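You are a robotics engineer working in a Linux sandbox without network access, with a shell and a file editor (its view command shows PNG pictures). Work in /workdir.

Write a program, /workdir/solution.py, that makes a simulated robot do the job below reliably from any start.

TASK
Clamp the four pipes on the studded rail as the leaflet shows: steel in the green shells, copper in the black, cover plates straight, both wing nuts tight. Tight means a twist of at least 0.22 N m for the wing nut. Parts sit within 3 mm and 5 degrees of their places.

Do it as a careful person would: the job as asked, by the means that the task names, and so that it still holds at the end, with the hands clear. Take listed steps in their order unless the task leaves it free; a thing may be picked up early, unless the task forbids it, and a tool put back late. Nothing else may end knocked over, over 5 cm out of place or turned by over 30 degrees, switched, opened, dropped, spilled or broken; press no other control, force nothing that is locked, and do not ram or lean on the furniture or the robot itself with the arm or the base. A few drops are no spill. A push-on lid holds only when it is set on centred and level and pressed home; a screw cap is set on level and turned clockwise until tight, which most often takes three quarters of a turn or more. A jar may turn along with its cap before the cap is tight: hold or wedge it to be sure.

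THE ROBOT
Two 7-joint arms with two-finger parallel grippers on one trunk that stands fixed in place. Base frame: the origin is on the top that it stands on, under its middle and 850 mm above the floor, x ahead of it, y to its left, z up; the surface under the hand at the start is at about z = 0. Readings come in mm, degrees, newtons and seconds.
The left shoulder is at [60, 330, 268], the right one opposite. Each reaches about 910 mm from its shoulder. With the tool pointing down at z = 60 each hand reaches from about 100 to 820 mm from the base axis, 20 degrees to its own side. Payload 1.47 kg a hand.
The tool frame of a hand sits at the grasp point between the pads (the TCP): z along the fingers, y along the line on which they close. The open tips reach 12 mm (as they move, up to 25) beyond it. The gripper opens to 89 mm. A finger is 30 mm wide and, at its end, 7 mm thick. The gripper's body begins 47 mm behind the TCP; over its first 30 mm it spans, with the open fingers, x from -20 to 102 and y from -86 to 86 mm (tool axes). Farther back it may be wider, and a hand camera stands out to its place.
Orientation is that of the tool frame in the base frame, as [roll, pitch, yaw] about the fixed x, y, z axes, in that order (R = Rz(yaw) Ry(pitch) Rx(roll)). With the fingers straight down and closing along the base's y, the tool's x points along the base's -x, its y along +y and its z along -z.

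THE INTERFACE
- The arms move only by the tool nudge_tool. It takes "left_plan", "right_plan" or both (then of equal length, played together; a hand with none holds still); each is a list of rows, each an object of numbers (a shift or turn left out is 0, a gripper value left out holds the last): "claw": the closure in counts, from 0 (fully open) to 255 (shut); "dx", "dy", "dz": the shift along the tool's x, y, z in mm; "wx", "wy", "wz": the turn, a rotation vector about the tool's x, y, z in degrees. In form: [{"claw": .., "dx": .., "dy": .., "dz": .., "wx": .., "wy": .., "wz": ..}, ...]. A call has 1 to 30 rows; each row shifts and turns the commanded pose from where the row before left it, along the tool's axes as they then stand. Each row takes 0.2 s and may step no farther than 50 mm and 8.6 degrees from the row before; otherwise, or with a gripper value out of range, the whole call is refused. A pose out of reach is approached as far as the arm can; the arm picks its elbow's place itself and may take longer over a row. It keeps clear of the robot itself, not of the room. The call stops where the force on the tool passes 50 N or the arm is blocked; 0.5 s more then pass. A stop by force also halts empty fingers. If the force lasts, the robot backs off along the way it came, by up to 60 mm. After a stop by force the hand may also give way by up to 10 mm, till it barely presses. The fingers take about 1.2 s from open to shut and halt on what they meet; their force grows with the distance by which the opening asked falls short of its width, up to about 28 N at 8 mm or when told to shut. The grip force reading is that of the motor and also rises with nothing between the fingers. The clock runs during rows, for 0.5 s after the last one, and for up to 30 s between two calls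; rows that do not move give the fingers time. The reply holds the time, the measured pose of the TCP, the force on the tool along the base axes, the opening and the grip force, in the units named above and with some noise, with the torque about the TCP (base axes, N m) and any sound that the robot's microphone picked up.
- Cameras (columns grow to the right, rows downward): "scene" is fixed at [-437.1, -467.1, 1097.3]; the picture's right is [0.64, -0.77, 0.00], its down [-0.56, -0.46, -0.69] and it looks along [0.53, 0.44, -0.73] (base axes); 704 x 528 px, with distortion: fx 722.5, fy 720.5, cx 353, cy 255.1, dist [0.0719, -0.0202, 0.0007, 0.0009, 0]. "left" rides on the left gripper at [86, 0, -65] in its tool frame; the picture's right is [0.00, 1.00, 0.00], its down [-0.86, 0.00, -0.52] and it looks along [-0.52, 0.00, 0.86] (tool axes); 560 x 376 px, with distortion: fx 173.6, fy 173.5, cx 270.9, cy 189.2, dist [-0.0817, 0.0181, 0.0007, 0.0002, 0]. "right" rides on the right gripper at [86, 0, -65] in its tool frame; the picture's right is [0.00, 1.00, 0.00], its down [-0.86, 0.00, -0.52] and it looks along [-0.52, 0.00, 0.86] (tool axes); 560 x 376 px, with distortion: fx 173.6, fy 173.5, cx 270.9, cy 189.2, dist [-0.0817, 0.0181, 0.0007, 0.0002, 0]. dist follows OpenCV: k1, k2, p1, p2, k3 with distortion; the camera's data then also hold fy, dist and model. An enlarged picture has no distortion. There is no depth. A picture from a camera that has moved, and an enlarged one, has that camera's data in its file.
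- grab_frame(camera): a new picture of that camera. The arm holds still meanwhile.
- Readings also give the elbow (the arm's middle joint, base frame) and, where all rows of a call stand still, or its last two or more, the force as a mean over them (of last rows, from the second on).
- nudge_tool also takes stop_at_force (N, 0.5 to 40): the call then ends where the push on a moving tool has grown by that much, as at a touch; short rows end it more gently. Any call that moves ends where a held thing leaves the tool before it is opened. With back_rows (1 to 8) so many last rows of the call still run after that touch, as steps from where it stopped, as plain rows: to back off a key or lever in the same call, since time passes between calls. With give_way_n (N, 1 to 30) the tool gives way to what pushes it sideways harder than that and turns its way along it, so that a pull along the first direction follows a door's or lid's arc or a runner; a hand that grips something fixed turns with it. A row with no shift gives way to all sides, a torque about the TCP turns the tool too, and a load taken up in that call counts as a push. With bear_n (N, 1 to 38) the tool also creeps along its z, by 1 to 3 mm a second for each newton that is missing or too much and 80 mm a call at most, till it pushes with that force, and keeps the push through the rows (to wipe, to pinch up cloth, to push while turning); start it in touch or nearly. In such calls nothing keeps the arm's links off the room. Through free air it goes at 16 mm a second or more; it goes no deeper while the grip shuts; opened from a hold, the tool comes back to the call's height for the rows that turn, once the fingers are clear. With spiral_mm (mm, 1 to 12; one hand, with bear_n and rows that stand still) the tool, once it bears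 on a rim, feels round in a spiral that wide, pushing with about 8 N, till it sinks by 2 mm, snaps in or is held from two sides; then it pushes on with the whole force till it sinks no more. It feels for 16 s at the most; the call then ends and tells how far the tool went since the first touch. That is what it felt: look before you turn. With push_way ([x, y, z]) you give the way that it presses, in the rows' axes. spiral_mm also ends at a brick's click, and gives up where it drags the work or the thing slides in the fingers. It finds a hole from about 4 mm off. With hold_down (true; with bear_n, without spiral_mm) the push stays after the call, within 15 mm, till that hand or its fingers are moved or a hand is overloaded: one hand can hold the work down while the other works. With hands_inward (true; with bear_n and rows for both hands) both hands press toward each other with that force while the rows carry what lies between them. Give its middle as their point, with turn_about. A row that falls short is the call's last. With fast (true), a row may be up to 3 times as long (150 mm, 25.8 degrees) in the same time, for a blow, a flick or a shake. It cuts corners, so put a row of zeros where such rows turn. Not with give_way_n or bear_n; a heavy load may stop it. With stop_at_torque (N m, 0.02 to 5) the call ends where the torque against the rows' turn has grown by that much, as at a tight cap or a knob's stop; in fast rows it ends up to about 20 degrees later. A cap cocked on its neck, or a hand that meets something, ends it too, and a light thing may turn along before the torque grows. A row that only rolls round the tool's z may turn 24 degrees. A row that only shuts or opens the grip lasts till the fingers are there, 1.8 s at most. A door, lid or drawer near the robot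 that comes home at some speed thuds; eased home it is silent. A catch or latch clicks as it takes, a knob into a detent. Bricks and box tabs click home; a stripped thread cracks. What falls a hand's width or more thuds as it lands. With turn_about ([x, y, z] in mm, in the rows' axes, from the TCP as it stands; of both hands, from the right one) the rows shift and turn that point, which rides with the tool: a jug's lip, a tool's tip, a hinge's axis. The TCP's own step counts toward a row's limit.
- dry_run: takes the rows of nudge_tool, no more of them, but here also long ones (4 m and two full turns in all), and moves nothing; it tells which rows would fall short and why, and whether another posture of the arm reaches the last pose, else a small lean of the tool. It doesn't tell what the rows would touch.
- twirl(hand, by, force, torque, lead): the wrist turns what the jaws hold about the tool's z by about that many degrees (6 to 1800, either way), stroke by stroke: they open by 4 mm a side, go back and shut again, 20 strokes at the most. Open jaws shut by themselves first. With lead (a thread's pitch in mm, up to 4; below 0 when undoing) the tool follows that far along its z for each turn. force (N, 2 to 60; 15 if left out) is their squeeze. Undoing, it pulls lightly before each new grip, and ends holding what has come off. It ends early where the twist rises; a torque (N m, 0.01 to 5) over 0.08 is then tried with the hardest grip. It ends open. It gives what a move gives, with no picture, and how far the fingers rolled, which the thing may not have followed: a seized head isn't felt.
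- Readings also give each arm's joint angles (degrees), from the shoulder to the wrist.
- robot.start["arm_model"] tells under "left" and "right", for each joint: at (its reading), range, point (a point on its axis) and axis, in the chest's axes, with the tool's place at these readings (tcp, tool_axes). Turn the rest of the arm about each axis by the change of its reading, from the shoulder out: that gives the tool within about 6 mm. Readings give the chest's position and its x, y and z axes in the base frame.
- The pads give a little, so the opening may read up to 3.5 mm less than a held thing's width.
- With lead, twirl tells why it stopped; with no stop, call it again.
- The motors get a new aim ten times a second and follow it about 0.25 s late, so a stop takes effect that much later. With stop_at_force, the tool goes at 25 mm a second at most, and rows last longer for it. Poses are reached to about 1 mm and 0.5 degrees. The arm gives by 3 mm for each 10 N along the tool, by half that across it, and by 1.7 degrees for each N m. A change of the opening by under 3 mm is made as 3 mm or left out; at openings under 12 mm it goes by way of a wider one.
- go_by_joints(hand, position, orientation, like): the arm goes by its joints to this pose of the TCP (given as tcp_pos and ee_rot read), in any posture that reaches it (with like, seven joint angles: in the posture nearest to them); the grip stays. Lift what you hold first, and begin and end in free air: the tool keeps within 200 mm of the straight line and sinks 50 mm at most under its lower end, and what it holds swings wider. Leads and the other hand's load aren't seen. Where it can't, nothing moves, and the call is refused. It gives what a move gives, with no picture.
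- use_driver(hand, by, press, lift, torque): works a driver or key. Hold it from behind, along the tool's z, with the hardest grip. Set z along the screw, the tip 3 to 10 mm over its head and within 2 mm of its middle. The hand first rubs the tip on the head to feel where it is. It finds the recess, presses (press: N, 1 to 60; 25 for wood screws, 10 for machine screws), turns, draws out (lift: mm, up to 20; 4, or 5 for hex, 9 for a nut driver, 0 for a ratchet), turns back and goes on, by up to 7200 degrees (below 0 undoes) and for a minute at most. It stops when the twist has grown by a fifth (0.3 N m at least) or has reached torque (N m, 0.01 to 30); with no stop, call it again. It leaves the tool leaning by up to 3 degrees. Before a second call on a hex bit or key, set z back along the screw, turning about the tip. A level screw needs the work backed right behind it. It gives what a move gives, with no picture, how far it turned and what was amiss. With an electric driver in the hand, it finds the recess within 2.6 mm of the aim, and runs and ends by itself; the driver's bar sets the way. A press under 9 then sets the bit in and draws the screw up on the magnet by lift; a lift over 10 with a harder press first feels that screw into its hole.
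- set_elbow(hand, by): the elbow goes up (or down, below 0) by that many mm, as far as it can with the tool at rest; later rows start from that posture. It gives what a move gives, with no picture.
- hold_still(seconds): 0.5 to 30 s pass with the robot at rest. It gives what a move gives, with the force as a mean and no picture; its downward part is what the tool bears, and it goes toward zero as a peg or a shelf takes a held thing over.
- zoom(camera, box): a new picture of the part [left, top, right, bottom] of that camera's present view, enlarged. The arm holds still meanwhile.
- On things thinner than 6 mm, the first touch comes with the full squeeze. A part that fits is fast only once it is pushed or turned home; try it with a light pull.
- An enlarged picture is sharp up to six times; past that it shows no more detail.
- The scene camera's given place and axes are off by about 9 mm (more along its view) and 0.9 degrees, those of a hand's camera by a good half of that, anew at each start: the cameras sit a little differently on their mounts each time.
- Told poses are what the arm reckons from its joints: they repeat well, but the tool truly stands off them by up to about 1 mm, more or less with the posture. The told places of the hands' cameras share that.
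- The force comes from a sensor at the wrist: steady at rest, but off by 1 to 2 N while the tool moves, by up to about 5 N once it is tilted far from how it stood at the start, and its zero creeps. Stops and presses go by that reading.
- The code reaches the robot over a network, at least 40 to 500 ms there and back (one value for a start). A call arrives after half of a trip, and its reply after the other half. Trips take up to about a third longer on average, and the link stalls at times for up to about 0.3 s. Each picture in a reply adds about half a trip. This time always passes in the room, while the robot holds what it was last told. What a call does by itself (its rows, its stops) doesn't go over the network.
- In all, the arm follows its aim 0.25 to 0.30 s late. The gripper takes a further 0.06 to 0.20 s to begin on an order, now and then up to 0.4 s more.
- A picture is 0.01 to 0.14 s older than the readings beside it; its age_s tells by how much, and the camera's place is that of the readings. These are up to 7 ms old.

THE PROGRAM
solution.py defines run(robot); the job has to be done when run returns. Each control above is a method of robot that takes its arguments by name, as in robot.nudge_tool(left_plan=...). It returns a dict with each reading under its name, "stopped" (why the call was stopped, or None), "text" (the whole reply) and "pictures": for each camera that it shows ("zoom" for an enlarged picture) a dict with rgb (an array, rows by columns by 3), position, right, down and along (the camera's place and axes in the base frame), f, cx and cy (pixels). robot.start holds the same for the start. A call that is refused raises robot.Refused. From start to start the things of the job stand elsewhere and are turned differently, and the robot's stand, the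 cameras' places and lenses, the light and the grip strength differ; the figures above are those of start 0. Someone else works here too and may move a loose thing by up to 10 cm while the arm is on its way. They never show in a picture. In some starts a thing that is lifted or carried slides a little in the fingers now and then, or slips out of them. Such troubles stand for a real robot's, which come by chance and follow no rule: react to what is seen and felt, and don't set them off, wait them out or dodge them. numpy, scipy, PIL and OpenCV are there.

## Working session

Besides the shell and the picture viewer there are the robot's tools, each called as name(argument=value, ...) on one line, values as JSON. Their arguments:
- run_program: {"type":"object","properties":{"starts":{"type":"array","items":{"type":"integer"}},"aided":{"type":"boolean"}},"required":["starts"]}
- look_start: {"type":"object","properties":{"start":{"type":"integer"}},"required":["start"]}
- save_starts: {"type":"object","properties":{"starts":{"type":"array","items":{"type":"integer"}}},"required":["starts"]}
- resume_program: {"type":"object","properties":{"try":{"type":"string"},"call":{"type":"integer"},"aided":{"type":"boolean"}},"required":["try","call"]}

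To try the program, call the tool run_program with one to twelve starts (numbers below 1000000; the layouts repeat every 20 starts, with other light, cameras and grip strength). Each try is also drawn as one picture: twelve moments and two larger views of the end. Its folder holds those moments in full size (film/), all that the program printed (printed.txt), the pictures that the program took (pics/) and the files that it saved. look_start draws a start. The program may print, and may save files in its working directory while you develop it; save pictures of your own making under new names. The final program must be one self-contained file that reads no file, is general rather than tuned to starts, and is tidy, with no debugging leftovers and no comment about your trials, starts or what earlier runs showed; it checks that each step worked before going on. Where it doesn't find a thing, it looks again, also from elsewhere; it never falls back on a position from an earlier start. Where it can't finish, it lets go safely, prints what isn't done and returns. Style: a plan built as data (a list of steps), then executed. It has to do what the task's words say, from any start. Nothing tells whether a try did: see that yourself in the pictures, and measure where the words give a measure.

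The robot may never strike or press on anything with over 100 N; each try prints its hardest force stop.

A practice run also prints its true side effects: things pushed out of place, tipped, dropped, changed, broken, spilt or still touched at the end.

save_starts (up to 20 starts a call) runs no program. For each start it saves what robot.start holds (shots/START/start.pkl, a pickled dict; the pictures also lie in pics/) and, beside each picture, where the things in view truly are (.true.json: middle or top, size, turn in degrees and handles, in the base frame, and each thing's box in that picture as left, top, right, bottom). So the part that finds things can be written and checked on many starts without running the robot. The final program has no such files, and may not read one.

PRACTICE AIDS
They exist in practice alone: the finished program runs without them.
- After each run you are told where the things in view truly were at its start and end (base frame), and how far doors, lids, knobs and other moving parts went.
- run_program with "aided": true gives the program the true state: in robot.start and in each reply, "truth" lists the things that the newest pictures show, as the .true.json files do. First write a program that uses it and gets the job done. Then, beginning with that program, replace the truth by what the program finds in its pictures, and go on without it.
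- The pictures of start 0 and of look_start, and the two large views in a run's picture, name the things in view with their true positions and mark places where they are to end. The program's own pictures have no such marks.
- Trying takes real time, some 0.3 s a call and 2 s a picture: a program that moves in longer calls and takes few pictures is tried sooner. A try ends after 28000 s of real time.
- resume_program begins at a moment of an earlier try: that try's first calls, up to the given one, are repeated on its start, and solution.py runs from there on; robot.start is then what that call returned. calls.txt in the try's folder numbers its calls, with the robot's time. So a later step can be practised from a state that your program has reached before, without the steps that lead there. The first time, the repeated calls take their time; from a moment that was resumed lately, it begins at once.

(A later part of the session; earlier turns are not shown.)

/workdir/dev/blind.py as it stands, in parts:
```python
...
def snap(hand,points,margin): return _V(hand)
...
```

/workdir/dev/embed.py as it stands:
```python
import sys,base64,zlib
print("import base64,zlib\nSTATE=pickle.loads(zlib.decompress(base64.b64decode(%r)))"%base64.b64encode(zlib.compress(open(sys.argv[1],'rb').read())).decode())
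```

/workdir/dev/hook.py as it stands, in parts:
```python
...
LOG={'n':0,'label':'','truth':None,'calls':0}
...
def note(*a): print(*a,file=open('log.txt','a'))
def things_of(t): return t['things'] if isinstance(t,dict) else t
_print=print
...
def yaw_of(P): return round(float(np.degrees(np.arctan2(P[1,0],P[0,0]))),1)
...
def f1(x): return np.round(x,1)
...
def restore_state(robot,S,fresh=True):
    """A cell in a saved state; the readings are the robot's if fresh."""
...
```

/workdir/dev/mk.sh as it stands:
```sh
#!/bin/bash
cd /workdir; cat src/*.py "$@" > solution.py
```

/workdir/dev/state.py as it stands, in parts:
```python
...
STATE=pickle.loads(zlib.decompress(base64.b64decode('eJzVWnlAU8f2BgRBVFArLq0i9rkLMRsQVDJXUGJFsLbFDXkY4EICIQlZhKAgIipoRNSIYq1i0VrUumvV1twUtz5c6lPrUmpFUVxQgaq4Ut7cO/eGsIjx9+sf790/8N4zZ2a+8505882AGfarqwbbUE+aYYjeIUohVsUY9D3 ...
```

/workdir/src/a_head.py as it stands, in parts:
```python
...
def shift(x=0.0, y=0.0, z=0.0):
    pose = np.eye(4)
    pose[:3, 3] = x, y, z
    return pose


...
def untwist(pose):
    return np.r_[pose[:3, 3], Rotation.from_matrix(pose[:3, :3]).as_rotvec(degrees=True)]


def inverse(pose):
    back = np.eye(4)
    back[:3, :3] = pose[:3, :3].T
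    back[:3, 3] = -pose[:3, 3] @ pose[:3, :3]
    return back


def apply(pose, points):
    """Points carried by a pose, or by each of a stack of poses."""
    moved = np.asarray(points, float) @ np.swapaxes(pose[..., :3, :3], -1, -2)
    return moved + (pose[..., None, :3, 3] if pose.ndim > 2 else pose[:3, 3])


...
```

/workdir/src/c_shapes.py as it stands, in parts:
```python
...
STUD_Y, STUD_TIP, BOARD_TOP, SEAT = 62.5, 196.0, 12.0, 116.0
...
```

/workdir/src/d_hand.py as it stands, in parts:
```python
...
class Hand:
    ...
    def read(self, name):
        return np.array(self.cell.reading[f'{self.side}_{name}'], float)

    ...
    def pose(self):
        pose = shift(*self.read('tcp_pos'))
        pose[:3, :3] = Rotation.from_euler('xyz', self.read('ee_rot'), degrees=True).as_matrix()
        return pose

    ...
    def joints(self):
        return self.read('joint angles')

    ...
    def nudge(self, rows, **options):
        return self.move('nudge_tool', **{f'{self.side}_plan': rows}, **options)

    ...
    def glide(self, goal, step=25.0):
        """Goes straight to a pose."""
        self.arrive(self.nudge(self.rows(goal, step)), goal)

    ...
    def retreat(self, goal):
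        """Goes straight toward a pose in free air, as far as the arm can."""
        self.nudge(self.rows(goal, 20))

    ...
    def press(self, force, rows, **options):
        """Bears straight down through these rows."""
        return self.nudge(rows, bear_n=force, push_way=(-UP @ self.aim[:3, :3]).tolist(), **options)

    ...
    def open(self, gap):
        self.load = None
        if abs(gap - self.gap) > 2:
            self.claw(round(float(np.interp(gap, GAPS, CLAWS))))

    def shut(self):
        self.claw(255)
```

run_program(starts=[45,48,52,54], aided=true)

```text
start 45: the program ran to its end; ended at 585 s after 323 calls; force stops 0; side effects: pc nut0 is still touched; picture: runs/022_start45/film.png
truly, at the start (base frame, mm): green clamp shell middle [175.0, 171.0, 20.0], turned -112.0 degrees; green clamp shell middle [240.0, -150.0, 21.0], turned -90.0 degrees; green clamp shell middle [240.0, -220.0, 21.0], turned -90.0 degrees; green clamp shell middle [240.0, -290.0, 21.0], turned -90.0 degrees; steel pipe middle [340.0, 345.0, 32.0], turned 0.0 degrees; steel pipe middle [340.0, 401.0, 32.0], turned 0.0 degrees; black clamp shell middle [200.0, 17.0, 19.0], turned -13.0 degrees; black clamp shell middle [312.0, -63.0, 19.0], turned -159.0 degrees; black clamp shell middle [341.0, -220.0, 19.0], turned -90.0 degrees; black clamp shell middle [341.0, -290.0, 19.0], turned -90.0 degrees; copper pipe middle [340.0, 454.0, 29.0], turned 0.0 degrees; copper pipe middle [340.0, 504.0, 29.0], turned 0.0 degrees; cover plate middle [440.0, -165.0, 24.0], turned -90.0 degrees; cover plate middle [440.0, -230.0, 24.0], turned -90.0 degrees; wing nut middle [471.0, -289.0, 20.0], turned -175.0 degrees; wing nut middle [530.0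, -139.0, 20.0], turned -33.0 degrees
truly, at the end (base frame, mm): green clamp shell middle [286.0, 38.0, 125.0], turned 90.0 degrees; green clamp shell middle [286.0, 162.0, 125.0], turned 90.0 degrees; green clamp shell middle [286.0, 37.0, 143.0], turned -90.0 degrees; green clamp shell middle [286.0, 162.0, 143.0], turned 90.0 degrees; steel pipe middle [310.0, 101.0, 134.0], turned -90.0 degrees; steel pipe middle [262.0, 100.0, 134.0], turned -90.0 degrees; black clamp shell middle [285.0, 38.0, 159.0], turned 90.0 degrees; black clamp shell middle [285.0, 163.0, 159.0], turned -90.0 degrees; black clamp shell middle [285.0, 38.0, 174.0], turned -90.0 degrees; black clamp shell middle [285.0, 163.0, 174.0], turned -90.0 degrees; copper pipe middle [305.0, 101.0, 166.0], turned -90.0 degrees; copper pipe middle [265.0, 101.0, 166.0], turned -90.0 degrees; cover plate middle [285.0, 38.0, 183.0], turned 90.0 degrees; cover plate middle [285.0, 163.0, 183.0], turned 90.0 degrees; wing nut middle [286.0, 163.0, 242.0], turned 0.0 degrees; wing nut middle [530.0, -139.0, 20.0], turned -33.0 degrees
278 black shell, grooves up, on the left stud: the fingers did not get hold of the black shell
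584 at the nut, call 323
584 wall 752

start 48: the program ran to its end; ended at 437 s after 244 calls; force stops 0; side effects: none; picture: runs/022_start48/film.png
truly, at the start (base frame, mm): green clamp shell middle [113.0, -157.0, 9.0], turned -179.0 degrees; green clamp shell middle [190.0, 0.0, 21.0], turned -90.0 degrees; green clamp shell middle [190.0, -70.0, 21.0], turned -90.0 degrees; green clamp shell middle [190.0, -140.0, 21.0], turned -90.0 degrees; steel pipe middle [290.0, 495.0, 32.0], turned 0.0 degrees; steel pipe middle [290.0, 551.0, 32.0], turned 0.0 degrees; black clamp shell middle [260.0, 75.0, 19.0], turned 77.0 degrees; black clamp shell middle [146.0, 86.0, 19.0], turned -102.0 degrees; black clamp shell middle [291.0, -70.0, 19.0], turned -90.0 degrees; black clamp shell middle [291.0, -140.0, 19.0], turned -90.0 degrees; copper pipe middle [290.0, 604.0, 29.0], turned 0.0 degrees; copper pipe middle [290.0, 654.0, 29.0], turned 0.0 degrees; cover plate middle [390.0, -15.0, 24.0], turned -90.0 degrees; cover plate middle [390.0, -80.0, 24.0], turned -90.0 degrees; wing nut middle [475.0, -146.0, 20.0], turned -61.0 degrees; wing nut middle [285.0, -6.0, 20.0], turned -115.0 degrees
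truly, at the end (base frame, mm): green clamp shell middle [234.0, 312.0, 125.0], turned -90.0 degrees; green clamp shell middle [234.0, 188.0, 125.0], turned -90.0 degrees; green clamp shell middle [234.0, 187.0, 143.0], turned -90.0 degrees; green clamp shell middle [234.0, 312.0, 143.0], turned 90.0 degrees; steel pipe middle [258.0, 251.0, 134.0], turned -90.0 degrees; steel pipe middle [210.0, 250.0, 134.0], turned -90.0 degrees; black clamp shell middle [235.0, 312.0, 159.0], turned -90.0 degrees; black clamp shell middle [235.0, 187.0, 159.0], turned -90.0 degrees; black clamp shell middle [291.0, -70.0, 19.0], turned -90.0 degrees; black clamp shell middle [291.0, -140.0, 19.0], turned -90.0 degrees; copper pipe middle [255.0, 249.0, 166.0], turned -90.0 degrees; copper pipe middle [290.0, 654.0, 29.0], turned 0.0 degrees; cover plate middle [390.0, -15.0, 24.0], turned -90.0 degrees; cover plate middle [390.0, -80.0, 24.0], turned -90.0 degrees; wing nut middle [475.0, -146.0, 20.0], turned -61.0 degrees; wing nut middle [285.0, -6.0, 20.0], turned -115.0 degrees
103 green shell, grooves up, on the left stud: the green shell did not come to its seat
434 near copper pipe: no copper pipe can be taken
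434 near copper pipe: no copper pipe can be taken
434 near copper pipe: no copper pipe can be taken
434 near copper pipe: no copper pipe can be taken
434 near copper pipe: no copper pipe can be taken
434 near copper pipe: no copper pipe can be taken
434 near copper pipe: no copper pipe can be taken
434 near copper pipe: no copper pipe can be taken
434 near copper pipe: no copper pipe can be taken
434 near copper pipe: no copper pipe can be taken
434 Stopped: every attempt failed. Not done: near copper pipe; black shell, grooves down, on the left stud; black shell, grooves down, on the right stud; cover plate on the left stud; cover plate on the right stud; wing nut tight on the left stud; wing nut tight on the right stud.
437 wall 631

start 52: the program ran to its end; ended at 619 s after 356 calls; force stops 0; side effects: none; picture: runs/022_start52/film.png
truly, at the start (base frame, mm): green clamp shell middle [240.0, -130.0, 21.0], turned -90.0 degrees; green clamp shell middle [157.0, -230.0, 9.0], turned 177.0 degrees; green clamp shell middle [240.0, -270.0, 21.0], turned -90.0 degrees; green clamp shell middle [240.0, -340.0, 21.0], turned -90.0 degrees; steel pipe middle [340.0, 295.0, 32.0], turned 0.0 degrees; steel pipe middle [340.0, 351.0, 32.0], turned 0.0 degrees; black clamp shell middle [236.0, -196.0, 19.0], turned -87.0 degrees; black clamp shell middle [505.0, -387.0, 16.0], turned -176.0 degrees; black clamp shell middle [341.0, -270.0, 19.0], turned -90.0 degrees; black clamp shell middle [341.0, -340.0, 19.0], turned -90.0 degrees; copper pipe middle [340.0, 404.0, 29.0], turned 0.0 degrees; copper pipe middle [340.0, 454.0, 29.0], turned 0.0 degrees; cover plate middle [440.0, -215.0, 24.0], turned -90.0 degrees; cover plate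 middle [440.0, -280.0, 24.0], turned -90.0 degrees; wing nut middle [547.0, -236.0, 20.0], turned -99.0 degrees; wing nut middle [554.0, -318.0, 20.0], turned 116.0 degrees
truly, at the end (base frame, mm): green clamp shell middle [285.0, -12.0, 125.0], turned 90.0 degrees; green clamp shell middle [285.0, 112.0, 125.0], turned -90.0 degrees; green clamp shell middle [285.0, -13.0, 143.0], turned -90.0 degrees; green clamp shell middle [285.0, 111.0, 143.0], turned -90.0 degrees; steel pipe middle [309.0, 51.0, 134.0], turned 90.0 degrees; steel pipe middle [261.0, 50.0, 134.0], turned -90.0 degrees; black clamp shell middle [286.0, -13.0, 159.0], turned -90.0 degrees; black clamp shell middle [285.0, 112.0, 159.0], turned 90.0 degrees; black clamp shell middle [286.0, -12.0, 174.0], turned -90.0 degrees; black clamp shell middle [285.0, 112.0, 174.0], turned -90.0 degrees; copper pipe middle [305.0, 50.0, 166.0], turned 90.0 degrees; copper pipe middle [265.0, 50.0, 166.0], turned -90.0 degrees; cover plate middle [286.0, -13.0, 183.0], turned -89.0 degrees; cover plate middle [284.0, 113.0, 183.0], turned -90.0 degrees; wing nut middle [547.0, -234.0, 20.0], turned -99.0 degrees; wing nut middle [553.0, -316.0, 20.0], turned 116.0 degrees
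146 far steel pipe: the steel pipe did not come to its seat
420 near copper pipe: the copper pipe slipped out of the fingers
474 black shell, grooves down, on the left stud: the fingers did not get hold of the black shell
479 black shell, grooves down, on the left stud: the black shell is not where it was
600 wing nut tight on the left stud: the wing nut needs another grip
612 wing nut tight on the left stud: the wing nut needs another grip
615 wing nut tight on the left stud: no wing nut can be taken
615 wing nut tight on the left stud: no wing nut can be taken
615 wing nut tight on the left stud: no wing nut can be taken
615 wing nut tight on the left stud: no wing nut can be taken
615 wing nut tight on the left stud: no wing nut can be taken
615 wing nut tight on the left stud: no wing nut can be taken
615 wing nut tight on the left stud: no wing nut can be taken
615 wing nut tight on the left stud: no wing nut can be taken
615 Stopped: every attempt failed. Not done: wing nut tight on the left stud; wing nut tight on the right stud.
619 wall 820

start 54: the program ran to its end; ended at 556 s after 320 calls; force stops 0; side effects: none; picture: runs/022_start54/film.png
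truly, at the start (base frame, mm): green clamp shell middle [202.0, 36.0, 21.0], turned -31.0 degrees; green clamp shell middle [114.0, 86.0, 9.0], turned 180.0 degrees; green clamp shell middle [190.0, -70.0, 21.0], turned -90.0 degrees; green clamp shell middle [190.0, -140.0, 21.0], turned -90.0 degrees; steel pipe middle [290.0, 495.0, 32.0], turned 0.0 degrees; steel pipe middle [290.0, 551.0, 32.0], turned 0.0 degrees; black clamp shell middle [291.0, 70.0, 19.0], turned -90.0 degrees; black clamp shell middle [122.0, 220.0, 17.0], turned 148.0 degrees; black clamp shell middle [291.0, -70.0, 19.0], turned -90.0 degrees; black clamp shell middle [291.0, -140.0, 19.0], turned -90.0 degrees; copper pipe middle [290.0, 604.0, 29.0], turned 0.0 degrees; copper pipe middle [290.0, 654.0, 29.0], turned 0.0 degrees; cover plate middle [390.0, -15.0, 24.0], turned -90.0 degrees; cover plate middle [390.0, -80.0, 24.0], turned -90.0 degrees; wing nut middle [482.0, -63.0, 20.0], turned -14.0 degrees; wing nut middle [283.0, -4.0, 20.0], turned 144.0 degrees
truly, at the end (base frame, mm): green clamp shell middle [236.0, 312.0, 125.0], turned -90.0 degrees; green clamp shell middle [235.0, 188.0, 125.0], turned -90.0 degrees; green clamp shell middle [235.0, 188.0, 143.0], turned -90.0 degrees; green clamp shell middle [236.0, 312.0, 143.0], turned 90.0 degrees; steel pipe middle [259.0, 249.0, 134.0], turned 90.0 degrees; steel pipe middle [211.0, 250.0, 134.0], turned -90.0 degrees; black clamp shell middle [236.0, 312.0, 159.0], turned 90.0 degrees; black clamp shell middle [235.0, 188.0, 159.0], turned -90.0 degrees; black clamp shell middle [235.0, 187.0, 174.0], turned -90.0 degrees; black clamp shell middle [236.0, 312.0, 174.0], turned -90.0 degrees; copper pipe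 middle [256.0, 250.0, 166.0], turned -90.0 degrees; copper pipe middle [216.0, 250.0, 166.0], turned -90.0 degrees; cover plate middle [390.0, -15.0, 24.0], turned -90.0 degrees; cover plate middle [302.0, 219.0, 15.0], turned -177.0 degrees; wing nut middle [482.0, -63.0, 20.0], turned -14.0 degrees; wing nut middle [283.0, -4.0, 20.0], turned 144.0 degrees
100 green shell, grooves up, on the right stud: the green shell needs another grip
106 green shell, grooves up, on the right stud: the green shell needs another grip
122 green shell, grooves up, on the right stud: the green shell slipped out of the fingers
537 cover plate on the left stud: the cover plate did not come to its seat
551 cover plate on the left stud: no cover plate can be taken
551 cover plate on the left stud: no cover plate can be taken
551 cover plate on the left stud: no cover plate can be taken
551 cover plate on the left stud: no cover plate can be taken
551 cover plate on the left stud: no cover plate can be taken
551 cover plate on the left stud: no cover plate can be taken
551 cover plate on the left stud: no cover plate can be taken
551 cover plate on the left stud: no cover plate can be taken
551 cover plate on the left stud: no cover plate can be taken
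551 Stopped: every attempt failed. Not done: cover plate on the left stud; cover plate on the right stud; wing nut tight on the left stud; wing nut tight on the right stud.
556 wall 745
```

```bash
cd /workdir && tail -32 runs/022_start45/log.txt | cut -c1-200; python3 dev/embed.py runs/022_start45/s323_nut.pkl > dev/state.py; cat > dev/q1.py <<'E'
def tell(cell,h,label,pic=True):
    t=''
    if pic:
        snap(h,apply(cell.rail,(0,STUD_Y,196)),40)
        t=[(x['name'][:4],x['centre'],x['yaw'],x['tilt']) for x in things_of(LOG['truth']) if x['name'].split()[0] in('wing','cover') and abs(x['centre'][1]-163)<20]
    P=inverse(cell.rail)@h.pose@LP
    _print(label,LOG['calls'],f1(P[:3,3]),yaw_of(P),'gap',h.gap,'F',h.read('force'),'T',h.read('wrist_torque'),'j7 %.0f'%h.joints[6],(cell.reading['stopped'] or '')[:90],t)
def run(robot):
    global LP
    cell=restore_state(robot,STATE); h=cell.hands[0]; LP=h.load_pose
    _print(untwist(LP))
    goal=h.pose@LP; goal[2,3]=196.3
    h.glide(shift(z=10.15+4)@goal@inverse(LP)); tell(cell,h,'above')
    h.press(4,[{}]*10,give_way_n=1.5); tell(cell,h,'pressed')
    for i in range(6):
        h.press(5,[{'wz':15.}]*12,stop_at_torque=0.1); tell(cell,h,'turned')
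        h.load=None; h.open(50); 
        h.nudge([{'wz':-22.5}]*8); tell(cell,h,'back'); h.shut(); tell(cell,h,'shut',False)
E
dev/mk.sh dev/hook.py dev/state.py dev/q1.py
```

```text
  in hand 73 [-0.1  0.5  0.1] [-0.9 -0.   0.1] gap 29.9 err [ 1.2 -0.3 -0.5] (yaw -90.0 tilt 0)
  in hand 74 [ 0.  -0.6  0.1] [-2.6 -0.   0.2] gap 29.9 err [-0.6  0.5  0.3] (yaw 90.0 tilt 0)
    move 271 {'bear_n': 4} [  0.5  -0.2 -19. ] F [-0.6 -1.5  2.2] T [ 0.03 -0.16 -0.01] 3.4s 
  release at [  0.8  62.4 183.7] [-0.6 -1.5  2.2]
  rail ['v075_measuremounted-r-cover'] [285.4 100.8  -0. ] -0.3 q 0.28
  on rail v075_measuremounted-r-cover [ 0.8 -0.3 -0.   0.  -0.  -0.2] q 0.61 err [0.  0.6 0.3] (yaw 90.0 tilt 0)
## 498 call 274 Done: cover plate on the left stud
 take 274 cover plate [ 154.6 -265.3   23.4] right FINAL w 66.0 o 82 at [  0.  -10.   -2.4] lean 0 -> 0 goal [ -0.3 -62.5 183.3] tip 0
  identify ['v076_remeasure-r-cover'] [ 155. -265.   23.] -> [ 155.2 -266.2   23.4] yaw -0.1 up [ 0. -0.  1.] q 0.61 err [ 0.7 -0.1 -0.6] (yaw -90.0 tilt 0)
  gap 66.0 force [-0.4 -0.4 -0.1] [ 0.3  0.  -0.2  0.   0.1  0. ]
  in hand 77 [-0.  -0.  -0.1] [-1.3 -0.   0.6] gap 66.0 err [ 0.8 -0.1 -0.6] (yaw -90.0 tilt 0)
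  in hand 78 [0.1 0.5 0. ] [-1.2 -0.   0.3] gap 66.0 err [-0.   0.7 -0.4] (yaw 90.0 tilt 0)
    move 289 {'bear_n': 4} [  0.3   0.4 -19.7] F [-1.8 -2.4  4.7] T [-0.01 -0.07 -0.01] 3.3s 
  release at [  0.6 -62.3 183.3] [-1.8 -2.4  4.7]
  rail ['v079_measuremounted-r-cover'] [286.1 101.7   0. ] -0.3 q 0.44
  on rail v079_measuremounted-r-cover [ 0.2  0.2 -0.   0.   0.   0.1] q 0.49 err [0.6 1.1 0.3] (yaw 90.0 tilt 0)
## 531 call 292 Done: cover plate on the right stud
 take 292 wing nut [ 185.6 -390.4   20. ] right stage w 40.4 o 56 at [ 0.  -4.2  7. ] lean 0 -> 65 goal [  29.3 -310.1   24.9] tip 25
  identify ['v080_remeasure-r-wing'] [ 186. -390.   20.] -> [ 186.3 -390.6   20. ] yaw -178.9 up [ 0.13  0.99 -0.02] q 0.74 err [ 0.7 -0.6 -0. ] (yaw -175.0 tilt 90)
  gap 41.2 force [-0.2 -0.5  0.2] [-0.1  0.   0.6  0.   0.2  0. ]
  in hand 81 [-0.2  1.7  0.1] [-0.2  0.3 -1.3] gap 41.2 err [ 0.8  0.4 -0. ] (yaw -176.0 tilt 90)
  in hand 82 [-0.2  1.6  0.1] [-0.5  0.3 -1.1] gap 41.2 err [-0.5 -0.  -0.4] (yaw -141.0 tilt 24)
    move 307 {'stop_at_force': 3} [  0.1   0.1 -12.7] F [-0.2 -0.2  0.9] T [-0.04 -0.04 -0.01] 2.6s stopped in row 8 (right hand): the force on the tool changed by as muc
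  release at [  30.7 -309.8   24. ] [-0.2 -0.2  0.9]
  identify ['v083_remeasure-r-wing'] [  29. -310.   25.] -> [  34.9 -314.5   22.5] yaw 35.6 up [ 0. -0.  1.] q 0.58 err [ 0.3 -0.5 -0.5] (yaw -143.0 tilt 0)
 take 311 wing nut [  34.9 -314.5   22.5] right FINAL w 3.8 o 20 at [0.  0.  0.8] lean 0 -> 0 goal [  0.2  62.5 196.3] tip 0
  identify ['v084_remeasure-r-wing'] [  35. -315.   22.] -> [  34.9 -313.5   22.5] yaw 36.2 up [0. 0. 1.] q 0.76 err [ 0.4  0.5 -0.5] (yaw -143.0 tilt 0)
  gap 3.9 force [-0.5  0.1 -0.2] [-0.6  0.  -0.5  0.  -0.1  0. ]
  in hand 85 [0.  2.  0.1] [ 0.2 -0.  -0.4] gap 3.9 err [ 1.3  0.6 -0.5] (yaw -144.0 tilt 0)
  in hand 86 [0.  1.9 0.1] [-0.2  0.  -0.2] gap 3.9 err [-0.1  1.1 -0.1] (yaw 0.0 tilt 0)
## 584 call 323 at the nut, call 323
## 584 call 323 wall 752
```

resume_program(try="022_start45", call=323, aided=true)

```text
start 45: the program ran to its end; ended at 653 s after 40 calls; force stops 0; side effects: pc nut0 is still touched; pc cover1 is still touched; picture: runs/023_start45/film.png
truly, at the start (base frame, mm): green clamp shell middle [175.0, 171.0, 20.0], turned -112.0 degrees; green clamp shell middle [240.0, -150.0, 21.0], turned -90.0 degrees; green clamp shell middle [240.0, -220.0, 21.0], turned -90.0 degrees; green clamp shell middle [240.0, -290.0, 21.0], turned -90.0 degrees; steel pipe middle [340.0, 345.0, 32.0], turned 0.0 degrees; steel pipe middle [340.0, 401.0, 32.0], turned 0.0 degrees; black clamp shell middle [200.0, 17.0, 19.0], turned -13.0 degrees; black clamp shell middle [312.0, -63.0, 19.0], turned -159.0 degrees; black clamp shell middle [341.0, -220.0, 19.0], turned -90.0 degrees; black clamp shell middle [341.0, -290.0, 19.0], turned -90.0 degrees; copper pipe middle [340.0, 454.0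, 29.0], turned 0.0 degrees; copper pipe middle [340.0, 504.0, 29.0], turned 0.0 degrees; cover plate middle [440.0, -165.0, 24.0], turned -90.0 degrees; cover plate middle [440.0, -230.0, 24.0], turned -90.0 degrees; wing nut middle [471.0, -289.0, 20.0], turned -175.0 degrees; wing nut middle [530.0, -139.0, 20.0], turned -33.0 degrees
truly, at the end (base frame, mm): green clamp shell middle [286.0, 38.0, 125.0], turned 90.0 degrees; green clamp shell middle [286.0, 163.0, 125.0], turned 90.0 degrees; green clamp shell middle [286.0, 38.0, 143.0], turned -90.0 degrees; green clamp shell middle [286.0, 163.0, 143.0], turned 90.0 degrees; steel pipe middle [310.0, 101.0, 134.0], turned -90.0 degrees; steel pipe middle [262.0, 101.0, 134.0], turned -90.0 degrees; black clamp shell middle [285.0, 39.0, 159.0], turned 90.0 degrees; black clamp shell middle [285.0, 163.0, 159.0], turned -90.0 degrees; black clamp shell middle [285.0, 39.0, 174.0], turned -90.0 degrees; black clamp shell middle [285.0, 163.0, 174.0], turned -90.0 degrees; copper pipe middle [305.0, 102.0, 166.0], turned -90.0 degrees; copper pipe middle [265.0, 102.0, 166.0], turned -90.0 degrees; cover plate middle [285.0, 38.0, 183.0], turned 90.0 degrees; cover plate middle [285.0, 162.0, 183.0], turned 102.0 degrees; wing nut middle [285.0, 162.0, 201.0], turned 124.0 degrees; studded rail middle [285.0, 101.0, 104.0], turned -90.0 degrees
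0.0, 0), ('wing', [285.0, 162.0, 204.0], 180.0, 0)]
shut 333 [  1.1  62.  199.9] 0.0 gap 16.3 F [-0.7 -2.8  0. ] T [-0.07 -0.03  0.  ] j7 -109  
turned 335 [  0.9  62.  198.9] -180.0 gap 15.6 F [ 0.1 -6.   5.6] T [-0.15 -0.2   0.06] j7 67  [('cove', [285.0, 163.0, 183.0], 90.0, 0), ('wing', [285.0, 162.0, 203.0], 19.0, 0)]
back 338 [  0.4  62.9 194.7] 0.4 gap 49.7 F [-0.2 -0.2 -0.7] T [ 0.01 -0.06  0.  ] j7 -109  [('cove', [285.0, 163.0, 183.0], 90.0, 0), ('wing', [285.0, 162.0, 203.0], 19.0, 0)]
shut 339 [  0.8  61.7 195. ] 0.0 gap 15.2 F [-0.8 -3.1 -0.5] T [-0.06 -0.08  0.01] j7 -108  
turned 341 [ -0.9  62.2 194.7] -179.8 gap 15.2 F [-3.3 -5.4  4.8] T [-0.06 -0.09  0.04] j7 68  [('cove', [285.0, 163.0, 183.0], 90.0, 0), ('wing', [285.0, 162.0, 202.0], -160.0, 0)]
back 344 [  0.9  63.2 191.3] 0.1 gap 49.7 F [-0.4 -0.1 -0.2] T [ 0.   -0.08  0.  ] j7 -107  [('cove', [285.0, 163.0, 183.0], 90.0, 0), ('wing', [285.0, 162.0, 202.0], -160.0, 0)]
shut 345 [  1.2  62.2 191.5] 0.1 gap 15.2 F [ 0.2 -2.5  0.4] T [-0.05 -0.13  0.01] j7 -107  
turned 347 [ -1.6  62.2 191. ] -179.7 gap 15.2 F [-3.2 -6.2  4.2] T [-0.02 -0.15  0.04] j7 68  [('cove', [285.0, 163.0, 183.0], 90.0, 0), ('wing', [285.0, 162.0, 202.0], 20.0, 0)]
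back 350 [  0.7  62.9 188.7] 0.3 gap 49.7 F [-0.6 -0.6 -0.2] T [ 0.07 -0.11  0.  ] j7 -107  [('cove', [285.0, 163.0, 183.0], 90.0, 0), ('wing', [285.0, 162.0, 202.0], 20.0, 0)]
shut 351 [  0.6  62.1 188.5] 0.1 gap 15.2 F [-0.7 -2.5  0. ] T [-0.03 -0.14  0.04] j7 -107  
turned 353 [ -0.5  62.3 187.9] -179.7 gap 15.2 F [-2.9 -5.5  3.4] T [-0.04 -0.11  0.05] j7 68  [('cove', [285.0, 163.0, 183.0], 90.0, 0), ('wing', [285.0, 162.0, 201.0], -160.0, 0)]
back 356 [  0.6  62.7 185.3] 0.4 gap 50.4 F [-0.8 -0.3 -0.2] T [ 0.04 -0.14  0.01] j7 -106  [('cove', [285.0, 163.0, 183.0], 90.0, 0), ('wing', [285.0, 162.0, 201.0], -160.0, 0)]
shut 357 [  1.   62.2 186.2] 0.1 gap 15.2 F [-0.2 -2.3  1.7] T [-0.08 -0.09  0.04] j7 -106  
turned 359 [  0.4  61.2 186.1] -66.8 gap 15.2 F [-0.2 -1.1  0.1] T [ 0.02 -0.1  -0.09] j7 -41 stopped in row 6 (right hand): the torque grew by the amount asked; the commanded pose is  [('cove', [285.0, 162.0, 183.0], 89.0, 0), ('wing', [285.0, 163.0, 201.0], 133.0, 0)]
back 362 [  0.4  62.4 186.3] 104.3 gap 50.4 F [-0.4  0.  -0.1] T [-0.01 -0.08  0.01] j7 -176  [('cove', [285.0, 162.0, 183.0], 102.0, 0), ('wing', [285.0, 163.0, 201.0], 133.0, 0)]
shut 363 [ -0.8  62.4 186.6] 104.3 gap 15.2 F [-3.   0.5  0.7] T [ 0.02 -0.09  0.04] j7 -175
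```

```bash
cd /workdir; head -12 runs/023_start45/printed.txt | cut -c1-260; cat runs/023_start45/moves.txt | cut -c1-200 | head -14
```

```text
[ -0.63   0.    24.85   0.   179.9    0.  ]
above 325 [  0.4  63.2 210.7] 0.0 gap 3.9 F [-0.7  0.1 -0.5] T [-0.02 -0.12  0.  ] j7 -110  [('cove', [285.0, 163.0, 183.0], 90.0, 0), ('wing', [286.0, 163.0, 211.0], 0.0, 0)]
pressed 327 [  0.5  63.6 206.3] 0.0 gap 3.9 F [-1.1 -1.5  4.6] T [-0.1  -0.05  0.  ] j7 -110  [('cove', [285.0, 163.0, 183.0], 90.0, 0), ('wing', [286.0, 164.0, 207.0], 0.0, 0)]
turned 329 [  0.3  62.  203.5] 179.8 gap 3.9 F [-1.4 -4.8  5.7] T [-0.1  -0.1   0.03] j7 67  [('cove', [285.0, 163.0, 183.0], 90.0, 0), ('wing', [285.0, 162.0, 204.0], 180.0, 0)]
back 332 [  0.4  63.6 200.8] 0.3 gap 50.4 F [-0.4 -0.2 -0.3] T [ 0.02 -0.06  0.  ] j7 -109  [('cove', [285.0, 163.0, 183.0], 90.0, 0), ('wing', [285.0, 162.0, 204.0], 180.0, 0)]
shut 333 [  1.1  62.  199.9] 0.0 gap 16.3 F [-0.7 -2.8  0. ] T [-0.07 -0.03  0.  ] j7 -109  
turned 335 [  0.9  62.  198.9] -180.0 gap 15.6 F [ 0.1 -6.   5.6] T [-0.15 -0.2   0.06] j7 67  [('cove', [285.0, 163.0, 183.0], 90.0, 0), ('wing', [285.0, 162.0, 203.0], 19.0, 0)]
back 338 [  0.4  62.9 194.7] 0.4 gap 49.7 F [-0.2 -0.2 -0.7] T [ 0.01 -0.06  0.  ] j7 -109  [('cove', [285.0, 163.0, 183.0], 90.0, 0), ('wing', [285.0, 162.0, 203.0], 19.0, 0)]
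shut 339 [  0.8  61.7 195. ] 0.0 gap 15.2 F [-0.8 -3.1 -0.5] T [-0.06 -0.08  0.01] j7 -108  
turned 341 [ -0.9  62.2 194.7] -179.8 gap 15.2 F [-3.3 -5.4  4.8] T [-0.06 -0.09  0.04] j7 68  [('cove', [285.0, 163.0, 183.0], 90.0, 0), ('wing', [285.0, 162.0, 202.0], -160.0, 0)]
back 344 [  0.9  63.2 191.3] 0.1 gap 49.7 F [-0.4 -0.1 -0.2] T [ 0.   -0.08  0.  ] j7 -107  [('cove', [285.0, 163.0, 183.0], 90.0, 0), ('wing', [285.0, 162.0, 202.0], -160.0, 0)]
shut 345 [  1.2  62.2 191.5] 0.1 gap 15.2 F [ 0.2 -2.5  0.4] T [-0.05 -0.13  0.01] j7 -107  
324 586 r nudge [  46.   15.   22.   98.   -6.   68. -110.] [285.5 164.1 235.6] 3.9 [-0.7  0.1 -0.5] 
326 589 r nudge bear_n [  46.   15.   22.   99.   -6.   67. -110.] [285.6 164.5 231.2] 3.9 [-1.1 -1.5  4.6] 
328 593 r nudge bear_n stop_a [ 59.  14.   7. 100.  -2.  66.  67.] [286.6 162.9 228.4] 3.9 [-1.4 -4.8  5.7] 
330 595 r nudge [ 59.  14.   7. 100.  -2.  66.  67.] [286.5 163.  228.4] 50.4 [-0.5  0.  -0.4] 
331 597 r nudge [  41.   16.   28.  100.   -8.   67. -109.] [285.5 164.5 225.7] 50.4 [-0.4 -0.2 -0.3] 
333 599 r nudge [  41.   16.   28.  100.   -8.   67. -109.] [286.3 163.  224.8] 16.3 [-0.7 -2.8  0. ] 
334 605 r nudge bear_n stop_a [ 56.  14.  10. 100.  -3.  66.  67.] [287.2 162.9 223.8] 15.6 [ 0.1 -6.   5.6] 
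336 607 r nudge [ 56.  14.  10. 100.  -3.  66.  67.] [287.2 162.9 223.7] 49.7 [-0.5 -0.6 -0.3] 
337 609 r nudge [  37.   16.   32.  100.   -9.   66. -109.] [285.6 163.8 219.6] 49.7 [-0.2 -0.2 -0.7] 
339 612 r nudge [  37.   16.   32.  100.   -9.   66. -108.] [286.  162.7 219.9] 15.2 [-0.8 -3.1 -0.5] 
340 616 r nudge bear_n stop_a [ 53.  14.  13. 101.  -3.  65.  68.] [285.5 163.  219.5] 15.2 [-3.3 -5.4  4.8] 
342 618 r nudge [ 53.  14.  13. 101.  -3.  65.  68.] [285.5 162.9 219.5] 49.7 [-0.6 -0.2 -0.5] 
343 621 r nudge [  34.   17.   35.  100.  -10.   66. -107.] [286.  164.1 216.2] 49.7 [-0.4 -0.1 -0.2] 
345 623 r nudge [  34.   17.   35.  101.  -11.   66. -107.] [286.3 163.2 216.4] 15.2 [ 0.2 -2.5  0.4] 
```

```bash
cd /workdir && cat > dev/q1.py <<'E'
def tell(cell,h,label,pic=True):
    t=''
    if pic:
        snap(h,apply(cell.rail,(0,STUD_Y,196)),40)
        t=[(x['centre'],x['yaw']) for x in things_of(LOG['truth']) if x['name'].split()[0] in('wing','cover') and abs(x['centre'][1]-163)<20]
    P=inverse(cell.rail)@h.pose@LP
    note(label,LOG['calls'],f1(P[:3,3]),yaw_of(P),'gap',h.gap,'F',h.read('force'),'T',h.read('wrist_torque')[2],h.joints[[0,2,6]].round(),(cell.reading['stopped'] or '')[:30],t)
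def run(robot):
    global LP
    cell=restore_state(robot,STATE); h=cell.hands[0]; LP=h.load_pose
    goal=h.pose@LP; goal[2,3]=196.3
    h.glide(shift(z=10.15+4)@goal@inverse(LP))
    h.press(4,[{}]*10,give_way_n=1.5); tell(cell,h,'pressed')
    start=h.pose; ends=[]
    h.press(5,[{'wz':15.}]*12,give_way_n=1.5); tell(cell,h,'turned')
    z=h.pose[2,3]; h.load=None
    for i in range(16):
        h.open(50); h.nudge([{'wz':-22.5}]*8)
        if len(ends)==2: start[:2,3]=np.mean(ends,0)[:2]
        start[2,3]=z+1-0.625*i
        h.glide(start); h.shut(); tell(cell,h,'shut',False)
        if i==0:
            h.nudge([{}]*4,give_way_n=1); tell(cell,h,'centred',False); ends=[h.pose[:3,3]]
            h.nudge([{'wz':15.}]*12,give_way_n=1); ends.append(h.pose[:3,3]); tell(cell,h,'turned'); continue
        s=h.nudge([{'wz':12.,'dz':0.04}]*15,stop_at_torque=0.08); tell(cell,h,'turned',i%3==0 or bool(s))
        if s: break
    for i in range(25):
        h.nudge([{'wz':2.}]*2); tell(cell,h,'step',i%4==3)
        if abs(h.read('wrist_torque')[2])>0.42 or h.joints[6]>165: break
    h.open(50); tell(cell,h,'end'); h.retreat(shift(z=50)@h.aim); tell(cell,h,'end')
E
dev/mk.sh dev/hook.py dev/state.py dev/q1.py
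```

```text
(no output)
```

resume_program(try="022_start45", call=323, aided=true)

```text
start 45: the program ran to its end; ended at 758 s after 90 calls; force stops 0; side effects: none; picture: runs/024_start45/film.png
truly, at the start (base frame, mm): green clamp shell middle [175.0, 171.0, 20.0], turned -112.0 degrees; green clamp shell middle [240.0, -150.0, 21.0], turned -90.0 degrees; green clamp shell middle [240.0, -220.0, 21.0], turned -90.0 degrees; green clamp shell middle [240.0, -290.0, 21.0], turned -90.0 degrees; steel pipe middle [340.0, 345.0, 32.0], turned 0.0 degrees; steel pipe middle [340.0, 401.0, 32.0], turned 0.0 degrees; black clamp shell middle [200.0, 17.0, 19.0], turned -13.0 degrees; black clamp shell middle [312.0, -63.0, 19.0], turned -159.0 degrees; black clamp shell middle [341.0, -220.0, 19.0], turned -90.0 degrees; black clamp shell middle [341.0, -290.0, 19.0], turned -90.0 degrees; copper pipe middle [340.0, 454.0, 29.0], turned 0.0 degrees; copper pipe middle [340.0, 504.0, 29.0], turned 0.0 degrees; cover plate middle [440.0, -165.0, 24.0], turned -90.0 degrees; cover plate middle [440.0, -230.0, 24.0], turned -90.0 degrees; wing nut middle [471.0, -289.0, 20.0], turned -175.0 degrees; wing nut middle [530.0, -139.0, 20.0], turned -33.0 degrees
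truly, at the end (base frame, mm): green clamp shell middle [286.0, 38.0, 125.0], turned 90.0 degrees; green clamp shell middle [286.0, 162.0, 125.0], turned 90.0 degrees; green clamp shell middle [286.0, 37.0, 143.0], turned -90.0 degrees; green clamp shell middle [286.0, 162.0, 143.0], turned 90.0 degrees; steel pipe middle [310.0, 101.0, 134.0], turned -90.0 degrees; steel pipe middle [262.0, 100.0, 134.0], turned -90.0 degrees; black clamp shell middle [285.0, 38.0, 159.0], turned 90.0 degrees; black clamp shell middle [285.0, 163.0, 159.0], turned -90.0 degrees; black clamp shell middle [285.0, 38.0, 174.0], turned -90.0 degrees; black clamp shell middle [285.0, 163.0, 174.0], turned -90.0 degrees; copper pipe middle [305.0, 101.0, 166.0], turned -90.0 degrees; copper pipe middle [265.0, 101.0, 166.0], turned -90.0 degrees; cover plate middle [285.0, 38.0, 184.0], turned 90.0 degrees; cover plate middle [285.0, 163.0, 183.0], turned 90.0 degrees; wing nut middle [285.0, 162.0, 196.0], turned -48.0 degrees; wing nut middle [530.0, -139.0, 20.0], turned -33.0 degrees
```

```bash
cd /workdir && grep -v "^    move" runs/024_start45/log.txt | cut -c1-200
```

```text
pressed 326 [ -0.3  61.6 203.8] 0.0 gap 3.9 F [-1.  -0.6  1.8] T 0.01 [  45.   22. -110.]  [([285.0, 163.0, 183.0], 90.0), ([285.0, 162.0, 204.0], 0.0)]
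turned 328 [ -0.   61.8 203.2] -179.8 gap 3.9 F [-0.1 -2.1  6.2] T 0.04 [59.  7. 66.]  [([285.0, 163.0, 183.0], 90.0), ([285.0, 162.0, 203.0], -180.0)]
shut 332 [ -0.5  61.8 204.4] 0.0 gap 3.9 F [-0.1  2.6 -0.5] T -0.02 [  41.   28. -110.]  
centred 333 [ -0.5  61.8 204.4] 0.0 gap 3.9 F [-0.8  0.  -0.1] T -0.01 [  41.   28. -110.]  
turned 335 [  0.1  62.  203.7] 179.9 gap 3.9 F [ 1.1 -1.6 -0.3] T 0.02 [56. 11. 68.]  [([285.0, 163.0, 183.0], 90.0), ([285.0, 162.0, 203.0], 0.0)]
shut 339 [  0.2  61.8 203.3] -0.1 gap 3.9 F [ 0.   2.2 -0.5] T -0.02 [  38.   31. -108.]  
turned 340 [ -0.4  61.9 202.7] 179.6 gap 3.9 F [ 1.   2.2 -0.3] T 0.04 [53. 14. 68.]  
shut 344 [  0.2  61.6 203.6] -0.1 gap 3.9 F [-0.4  0.8 -0.2] T -0.01 [  39.   30. -108.]  
turned 345 [ -0.7  61.7 202.9] 179.8 gap 3.9 F [-0.1  0.1 -0.2] T 0.04 [54. 13. 68.]  
shut 349 [  0.   61.7 202.4] -0.4 gap 3.9 F [-0.8 -2.8 -0.2] T -0.01 [  39.   30. -109.]  
turned 351 [ -0.2  61.7 201.6] 179.8 gap 3.9 F [ 1.  -2.7 -0.1] T 0.05 [54. 12. 68.]  [([285.0, 163.0, 183.0], 90.0), ([285.0, 162.0, 201.0], 180.0)]
shut 355 [  0.6  61.7 201. ] -0.4 gap 3.9 F [-0.3 -0.2 -0.3] T -0.01 [  39.   29. -109.]  
turned 356 [ -0.8  61.6 200.5] 179.6 gap 3.9 F [-0.2  0.4 -0.5] T 0.0 [54. 12. 68.]  
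shut 360 [  1.   61.7 200.5] -0.1 gap 3.9 F [ 1.1  2.3 -0.6] T 0.01 [  40.   29. -109.]  
turned 361 [ -1.5  61.9 200. ] 179.8 gap 3.9 F [-2.   1.8 -0.3] T 0.03 [55. 12. 68.]  
shut 365 [  0.1  61.6 200.4] -0.2 gap 3.9 F [-0.9 -3.  -0.2] T 0.0 [  40.   29. -108.]  
turned 367 [ -0.3  61.7 199.8] 179.8 gap 3.9 F [ 1.4 -2.3 -0.4] T 0.05 [55. 12. 68.]  [([285.0, 163.0, 184.0], 90.0), ([285.0, 162.0, 199.0], 0.0)]
shut 371 [  0.7  62.  199.7] -0.1 gap 3.9 F [-0.8 -0.1 -0.5] T 0.0 [  39.   29. -109.]  
turned 372 [ -1.3  61.9 199.2] -179.9 gap 3.9 F [ 0.1  0.7 -1.9] T 0.01 [54. 12. 68.]  
shut 376 [ -0.2  61.6 199.5] -0.2 gap 3.9 F [-0.2  0.8 -0.4] T -0.02 [  39.   30. -108.]  
turned 377 [ -0.1  61.7 198.8] 179.7 gap 3.9 F [ 1.8  1.6 -0.6] T 0.04 [54. 12. 68.]  
shut 381 [  0.1  61.8 198. ] -0.2 gap 3.9 F [-1.  -3.1  0.1] T 0.01 [  39.   30. -108.]  
turned 383 [ -0.3  61.8 197.4] 179.9 gap 3.9 F [ 1.3 -3.1 -0.3] T 0.05 [54. 12. 68.]  [([285.0, 163.0, 184.0], 90.0), ([285.0, 162.0, 197.0], 180.0)]
shut 387 [  0.2  61.7 198.2] -0.1 gap 3.9 F [-0.5 -0.8 -0.3] T -0.01 [  39.   30. -108.]  
turned 389 [ -0.8  61.5 197.7] -166.0 gap 3.9 F [-1.1 -0.3 -0.3] T -0.05 [53. 14. 54.] stopped in row 15 (right hand) [([285.0, 163.0, 183.0], 90.0), ([285.0, 162.0, 196.0], 14.0)]
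step 390 [ -0.8  61.5 197.7] -169.7 gap 3.9 F [-0.5 -0.1 -0.4] T 0.07 [54. 13. 58.]  
step 391 [ -0.8  61.5 197.7] -173.9 gap 3.9 F [-0.6 -0.4 -0.2] T 0.06 [54. 13. 62.]  
step 392 [ -0.8  61.6 197.7] -177.7 gap 3.9 F [-0.3 -0.6 -0.2] T 0.1 [54. 12. 65.]  
step 394 [ -0.8  61.6 197.7] 178.3 gap 3.9 F [-0.4 -0.3 -0.1] T 0.08 [54. 12. 69.]  [([285.0, 163.0, 183.0], 90.0), ([285.0, 162.0, 196.0], -2.0)]
step 395 [ -0.8  61.7 197.7] 174.2 gap 3.9 F [-0.4 -0.3 -0.2] T 0.09 [55. 12. 73.]  
step 396 [ -0.8  61.7 197.7] 170.5 gap 3.9 F [-0.6 -0.2 -0.3] T 0.12 [55. 11. 77.]  
step 397 [ -0.9  61.8 197.6] 166.4 gap 3.9 F [-0.4 -0.5 -0.3] T 0.11 [55. 11. 81.]  
step 399 [ -0.8  61.8 197.6] 162.5 gap 3.9 F [-0.4 -1.  -0.1] T 0.14 [56. 11. 85.]  [([285.0, 163.0, 183.0], 90.0), ([285.0, 162.0, 196.0], -17.0)]
step 400 [ -0.8  61.9 197.6] 158.4 gap 3.9 F [-0.2 -1.1 -0.2] T 0.22 [56. 10. 89.]  
step 401 [ -0.9  61.9 197.6] 154.6 gap 3.9 F [-0.2 -0.2 -0.5] T 0.19 [56. 10. 93.]  
step 402 [ -0.7  61.9 197.6] 150.5 gap 3.9 F [-0.9 -0.4  0. ] T 0.29 [57. 10. 97.]  
step 404 [ -0.7  62.  197.6] 146.5 gap 4.4 F [-0.4 -0.4 -0.1] T 0.33 [ 57.   9. 101.]  [([285.0, 163.0, 183.0], 90.0), ([285.0, 162.0, 196.0], -33.0)]
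step 405 [ -0.7  62.  197.6] 142.7 gap 4.4 F [-0.4 -0.7 -0.6] T 0.4 [ 57.   9. 104.]  
step 406 [ -0.6  62.  197.6] 138.7 gap 4.4 F [-0.5 -0.6 -0.8] T 0.4 [ 58.   9. 108.]  
step 407 [ -0.7  62.1 197.6] 134.9 gap 4.4 F [ 0.4 -0.8 -0.1] T 0.4 [ 58.   8. 112.]  
step 409 [ -0.7  62.1 197.7] 131.1 gap 4.4 F [-0.6  0.4 -0.4] T 0.58 [ 58.   8. 116.]  [([285.0, 163.0, 183.0], 90.0), ([285.0, 162.0, 196.0], -48.0)]
end 411 [ -0.3  61.9 197.6] 129.9 gap 49.7 F [-0.7 -0.3 -0.1] T 0.01 [ 58.   8. 117.]  [([285.0, 163.0, 183.0], 90.0), ([285.0, 162.0, 196.0], -48.0)]
end 413 [ -0.   62.6 247.9] 129.9 gap 49.7 F [-0.5 -0.2 -0.5] T 0.01 [ 58.   8. 117.]  [([285.0, 163.0, 183.0], 90.0), ([285.0, 162.0, 196.0], -48.0)]
```

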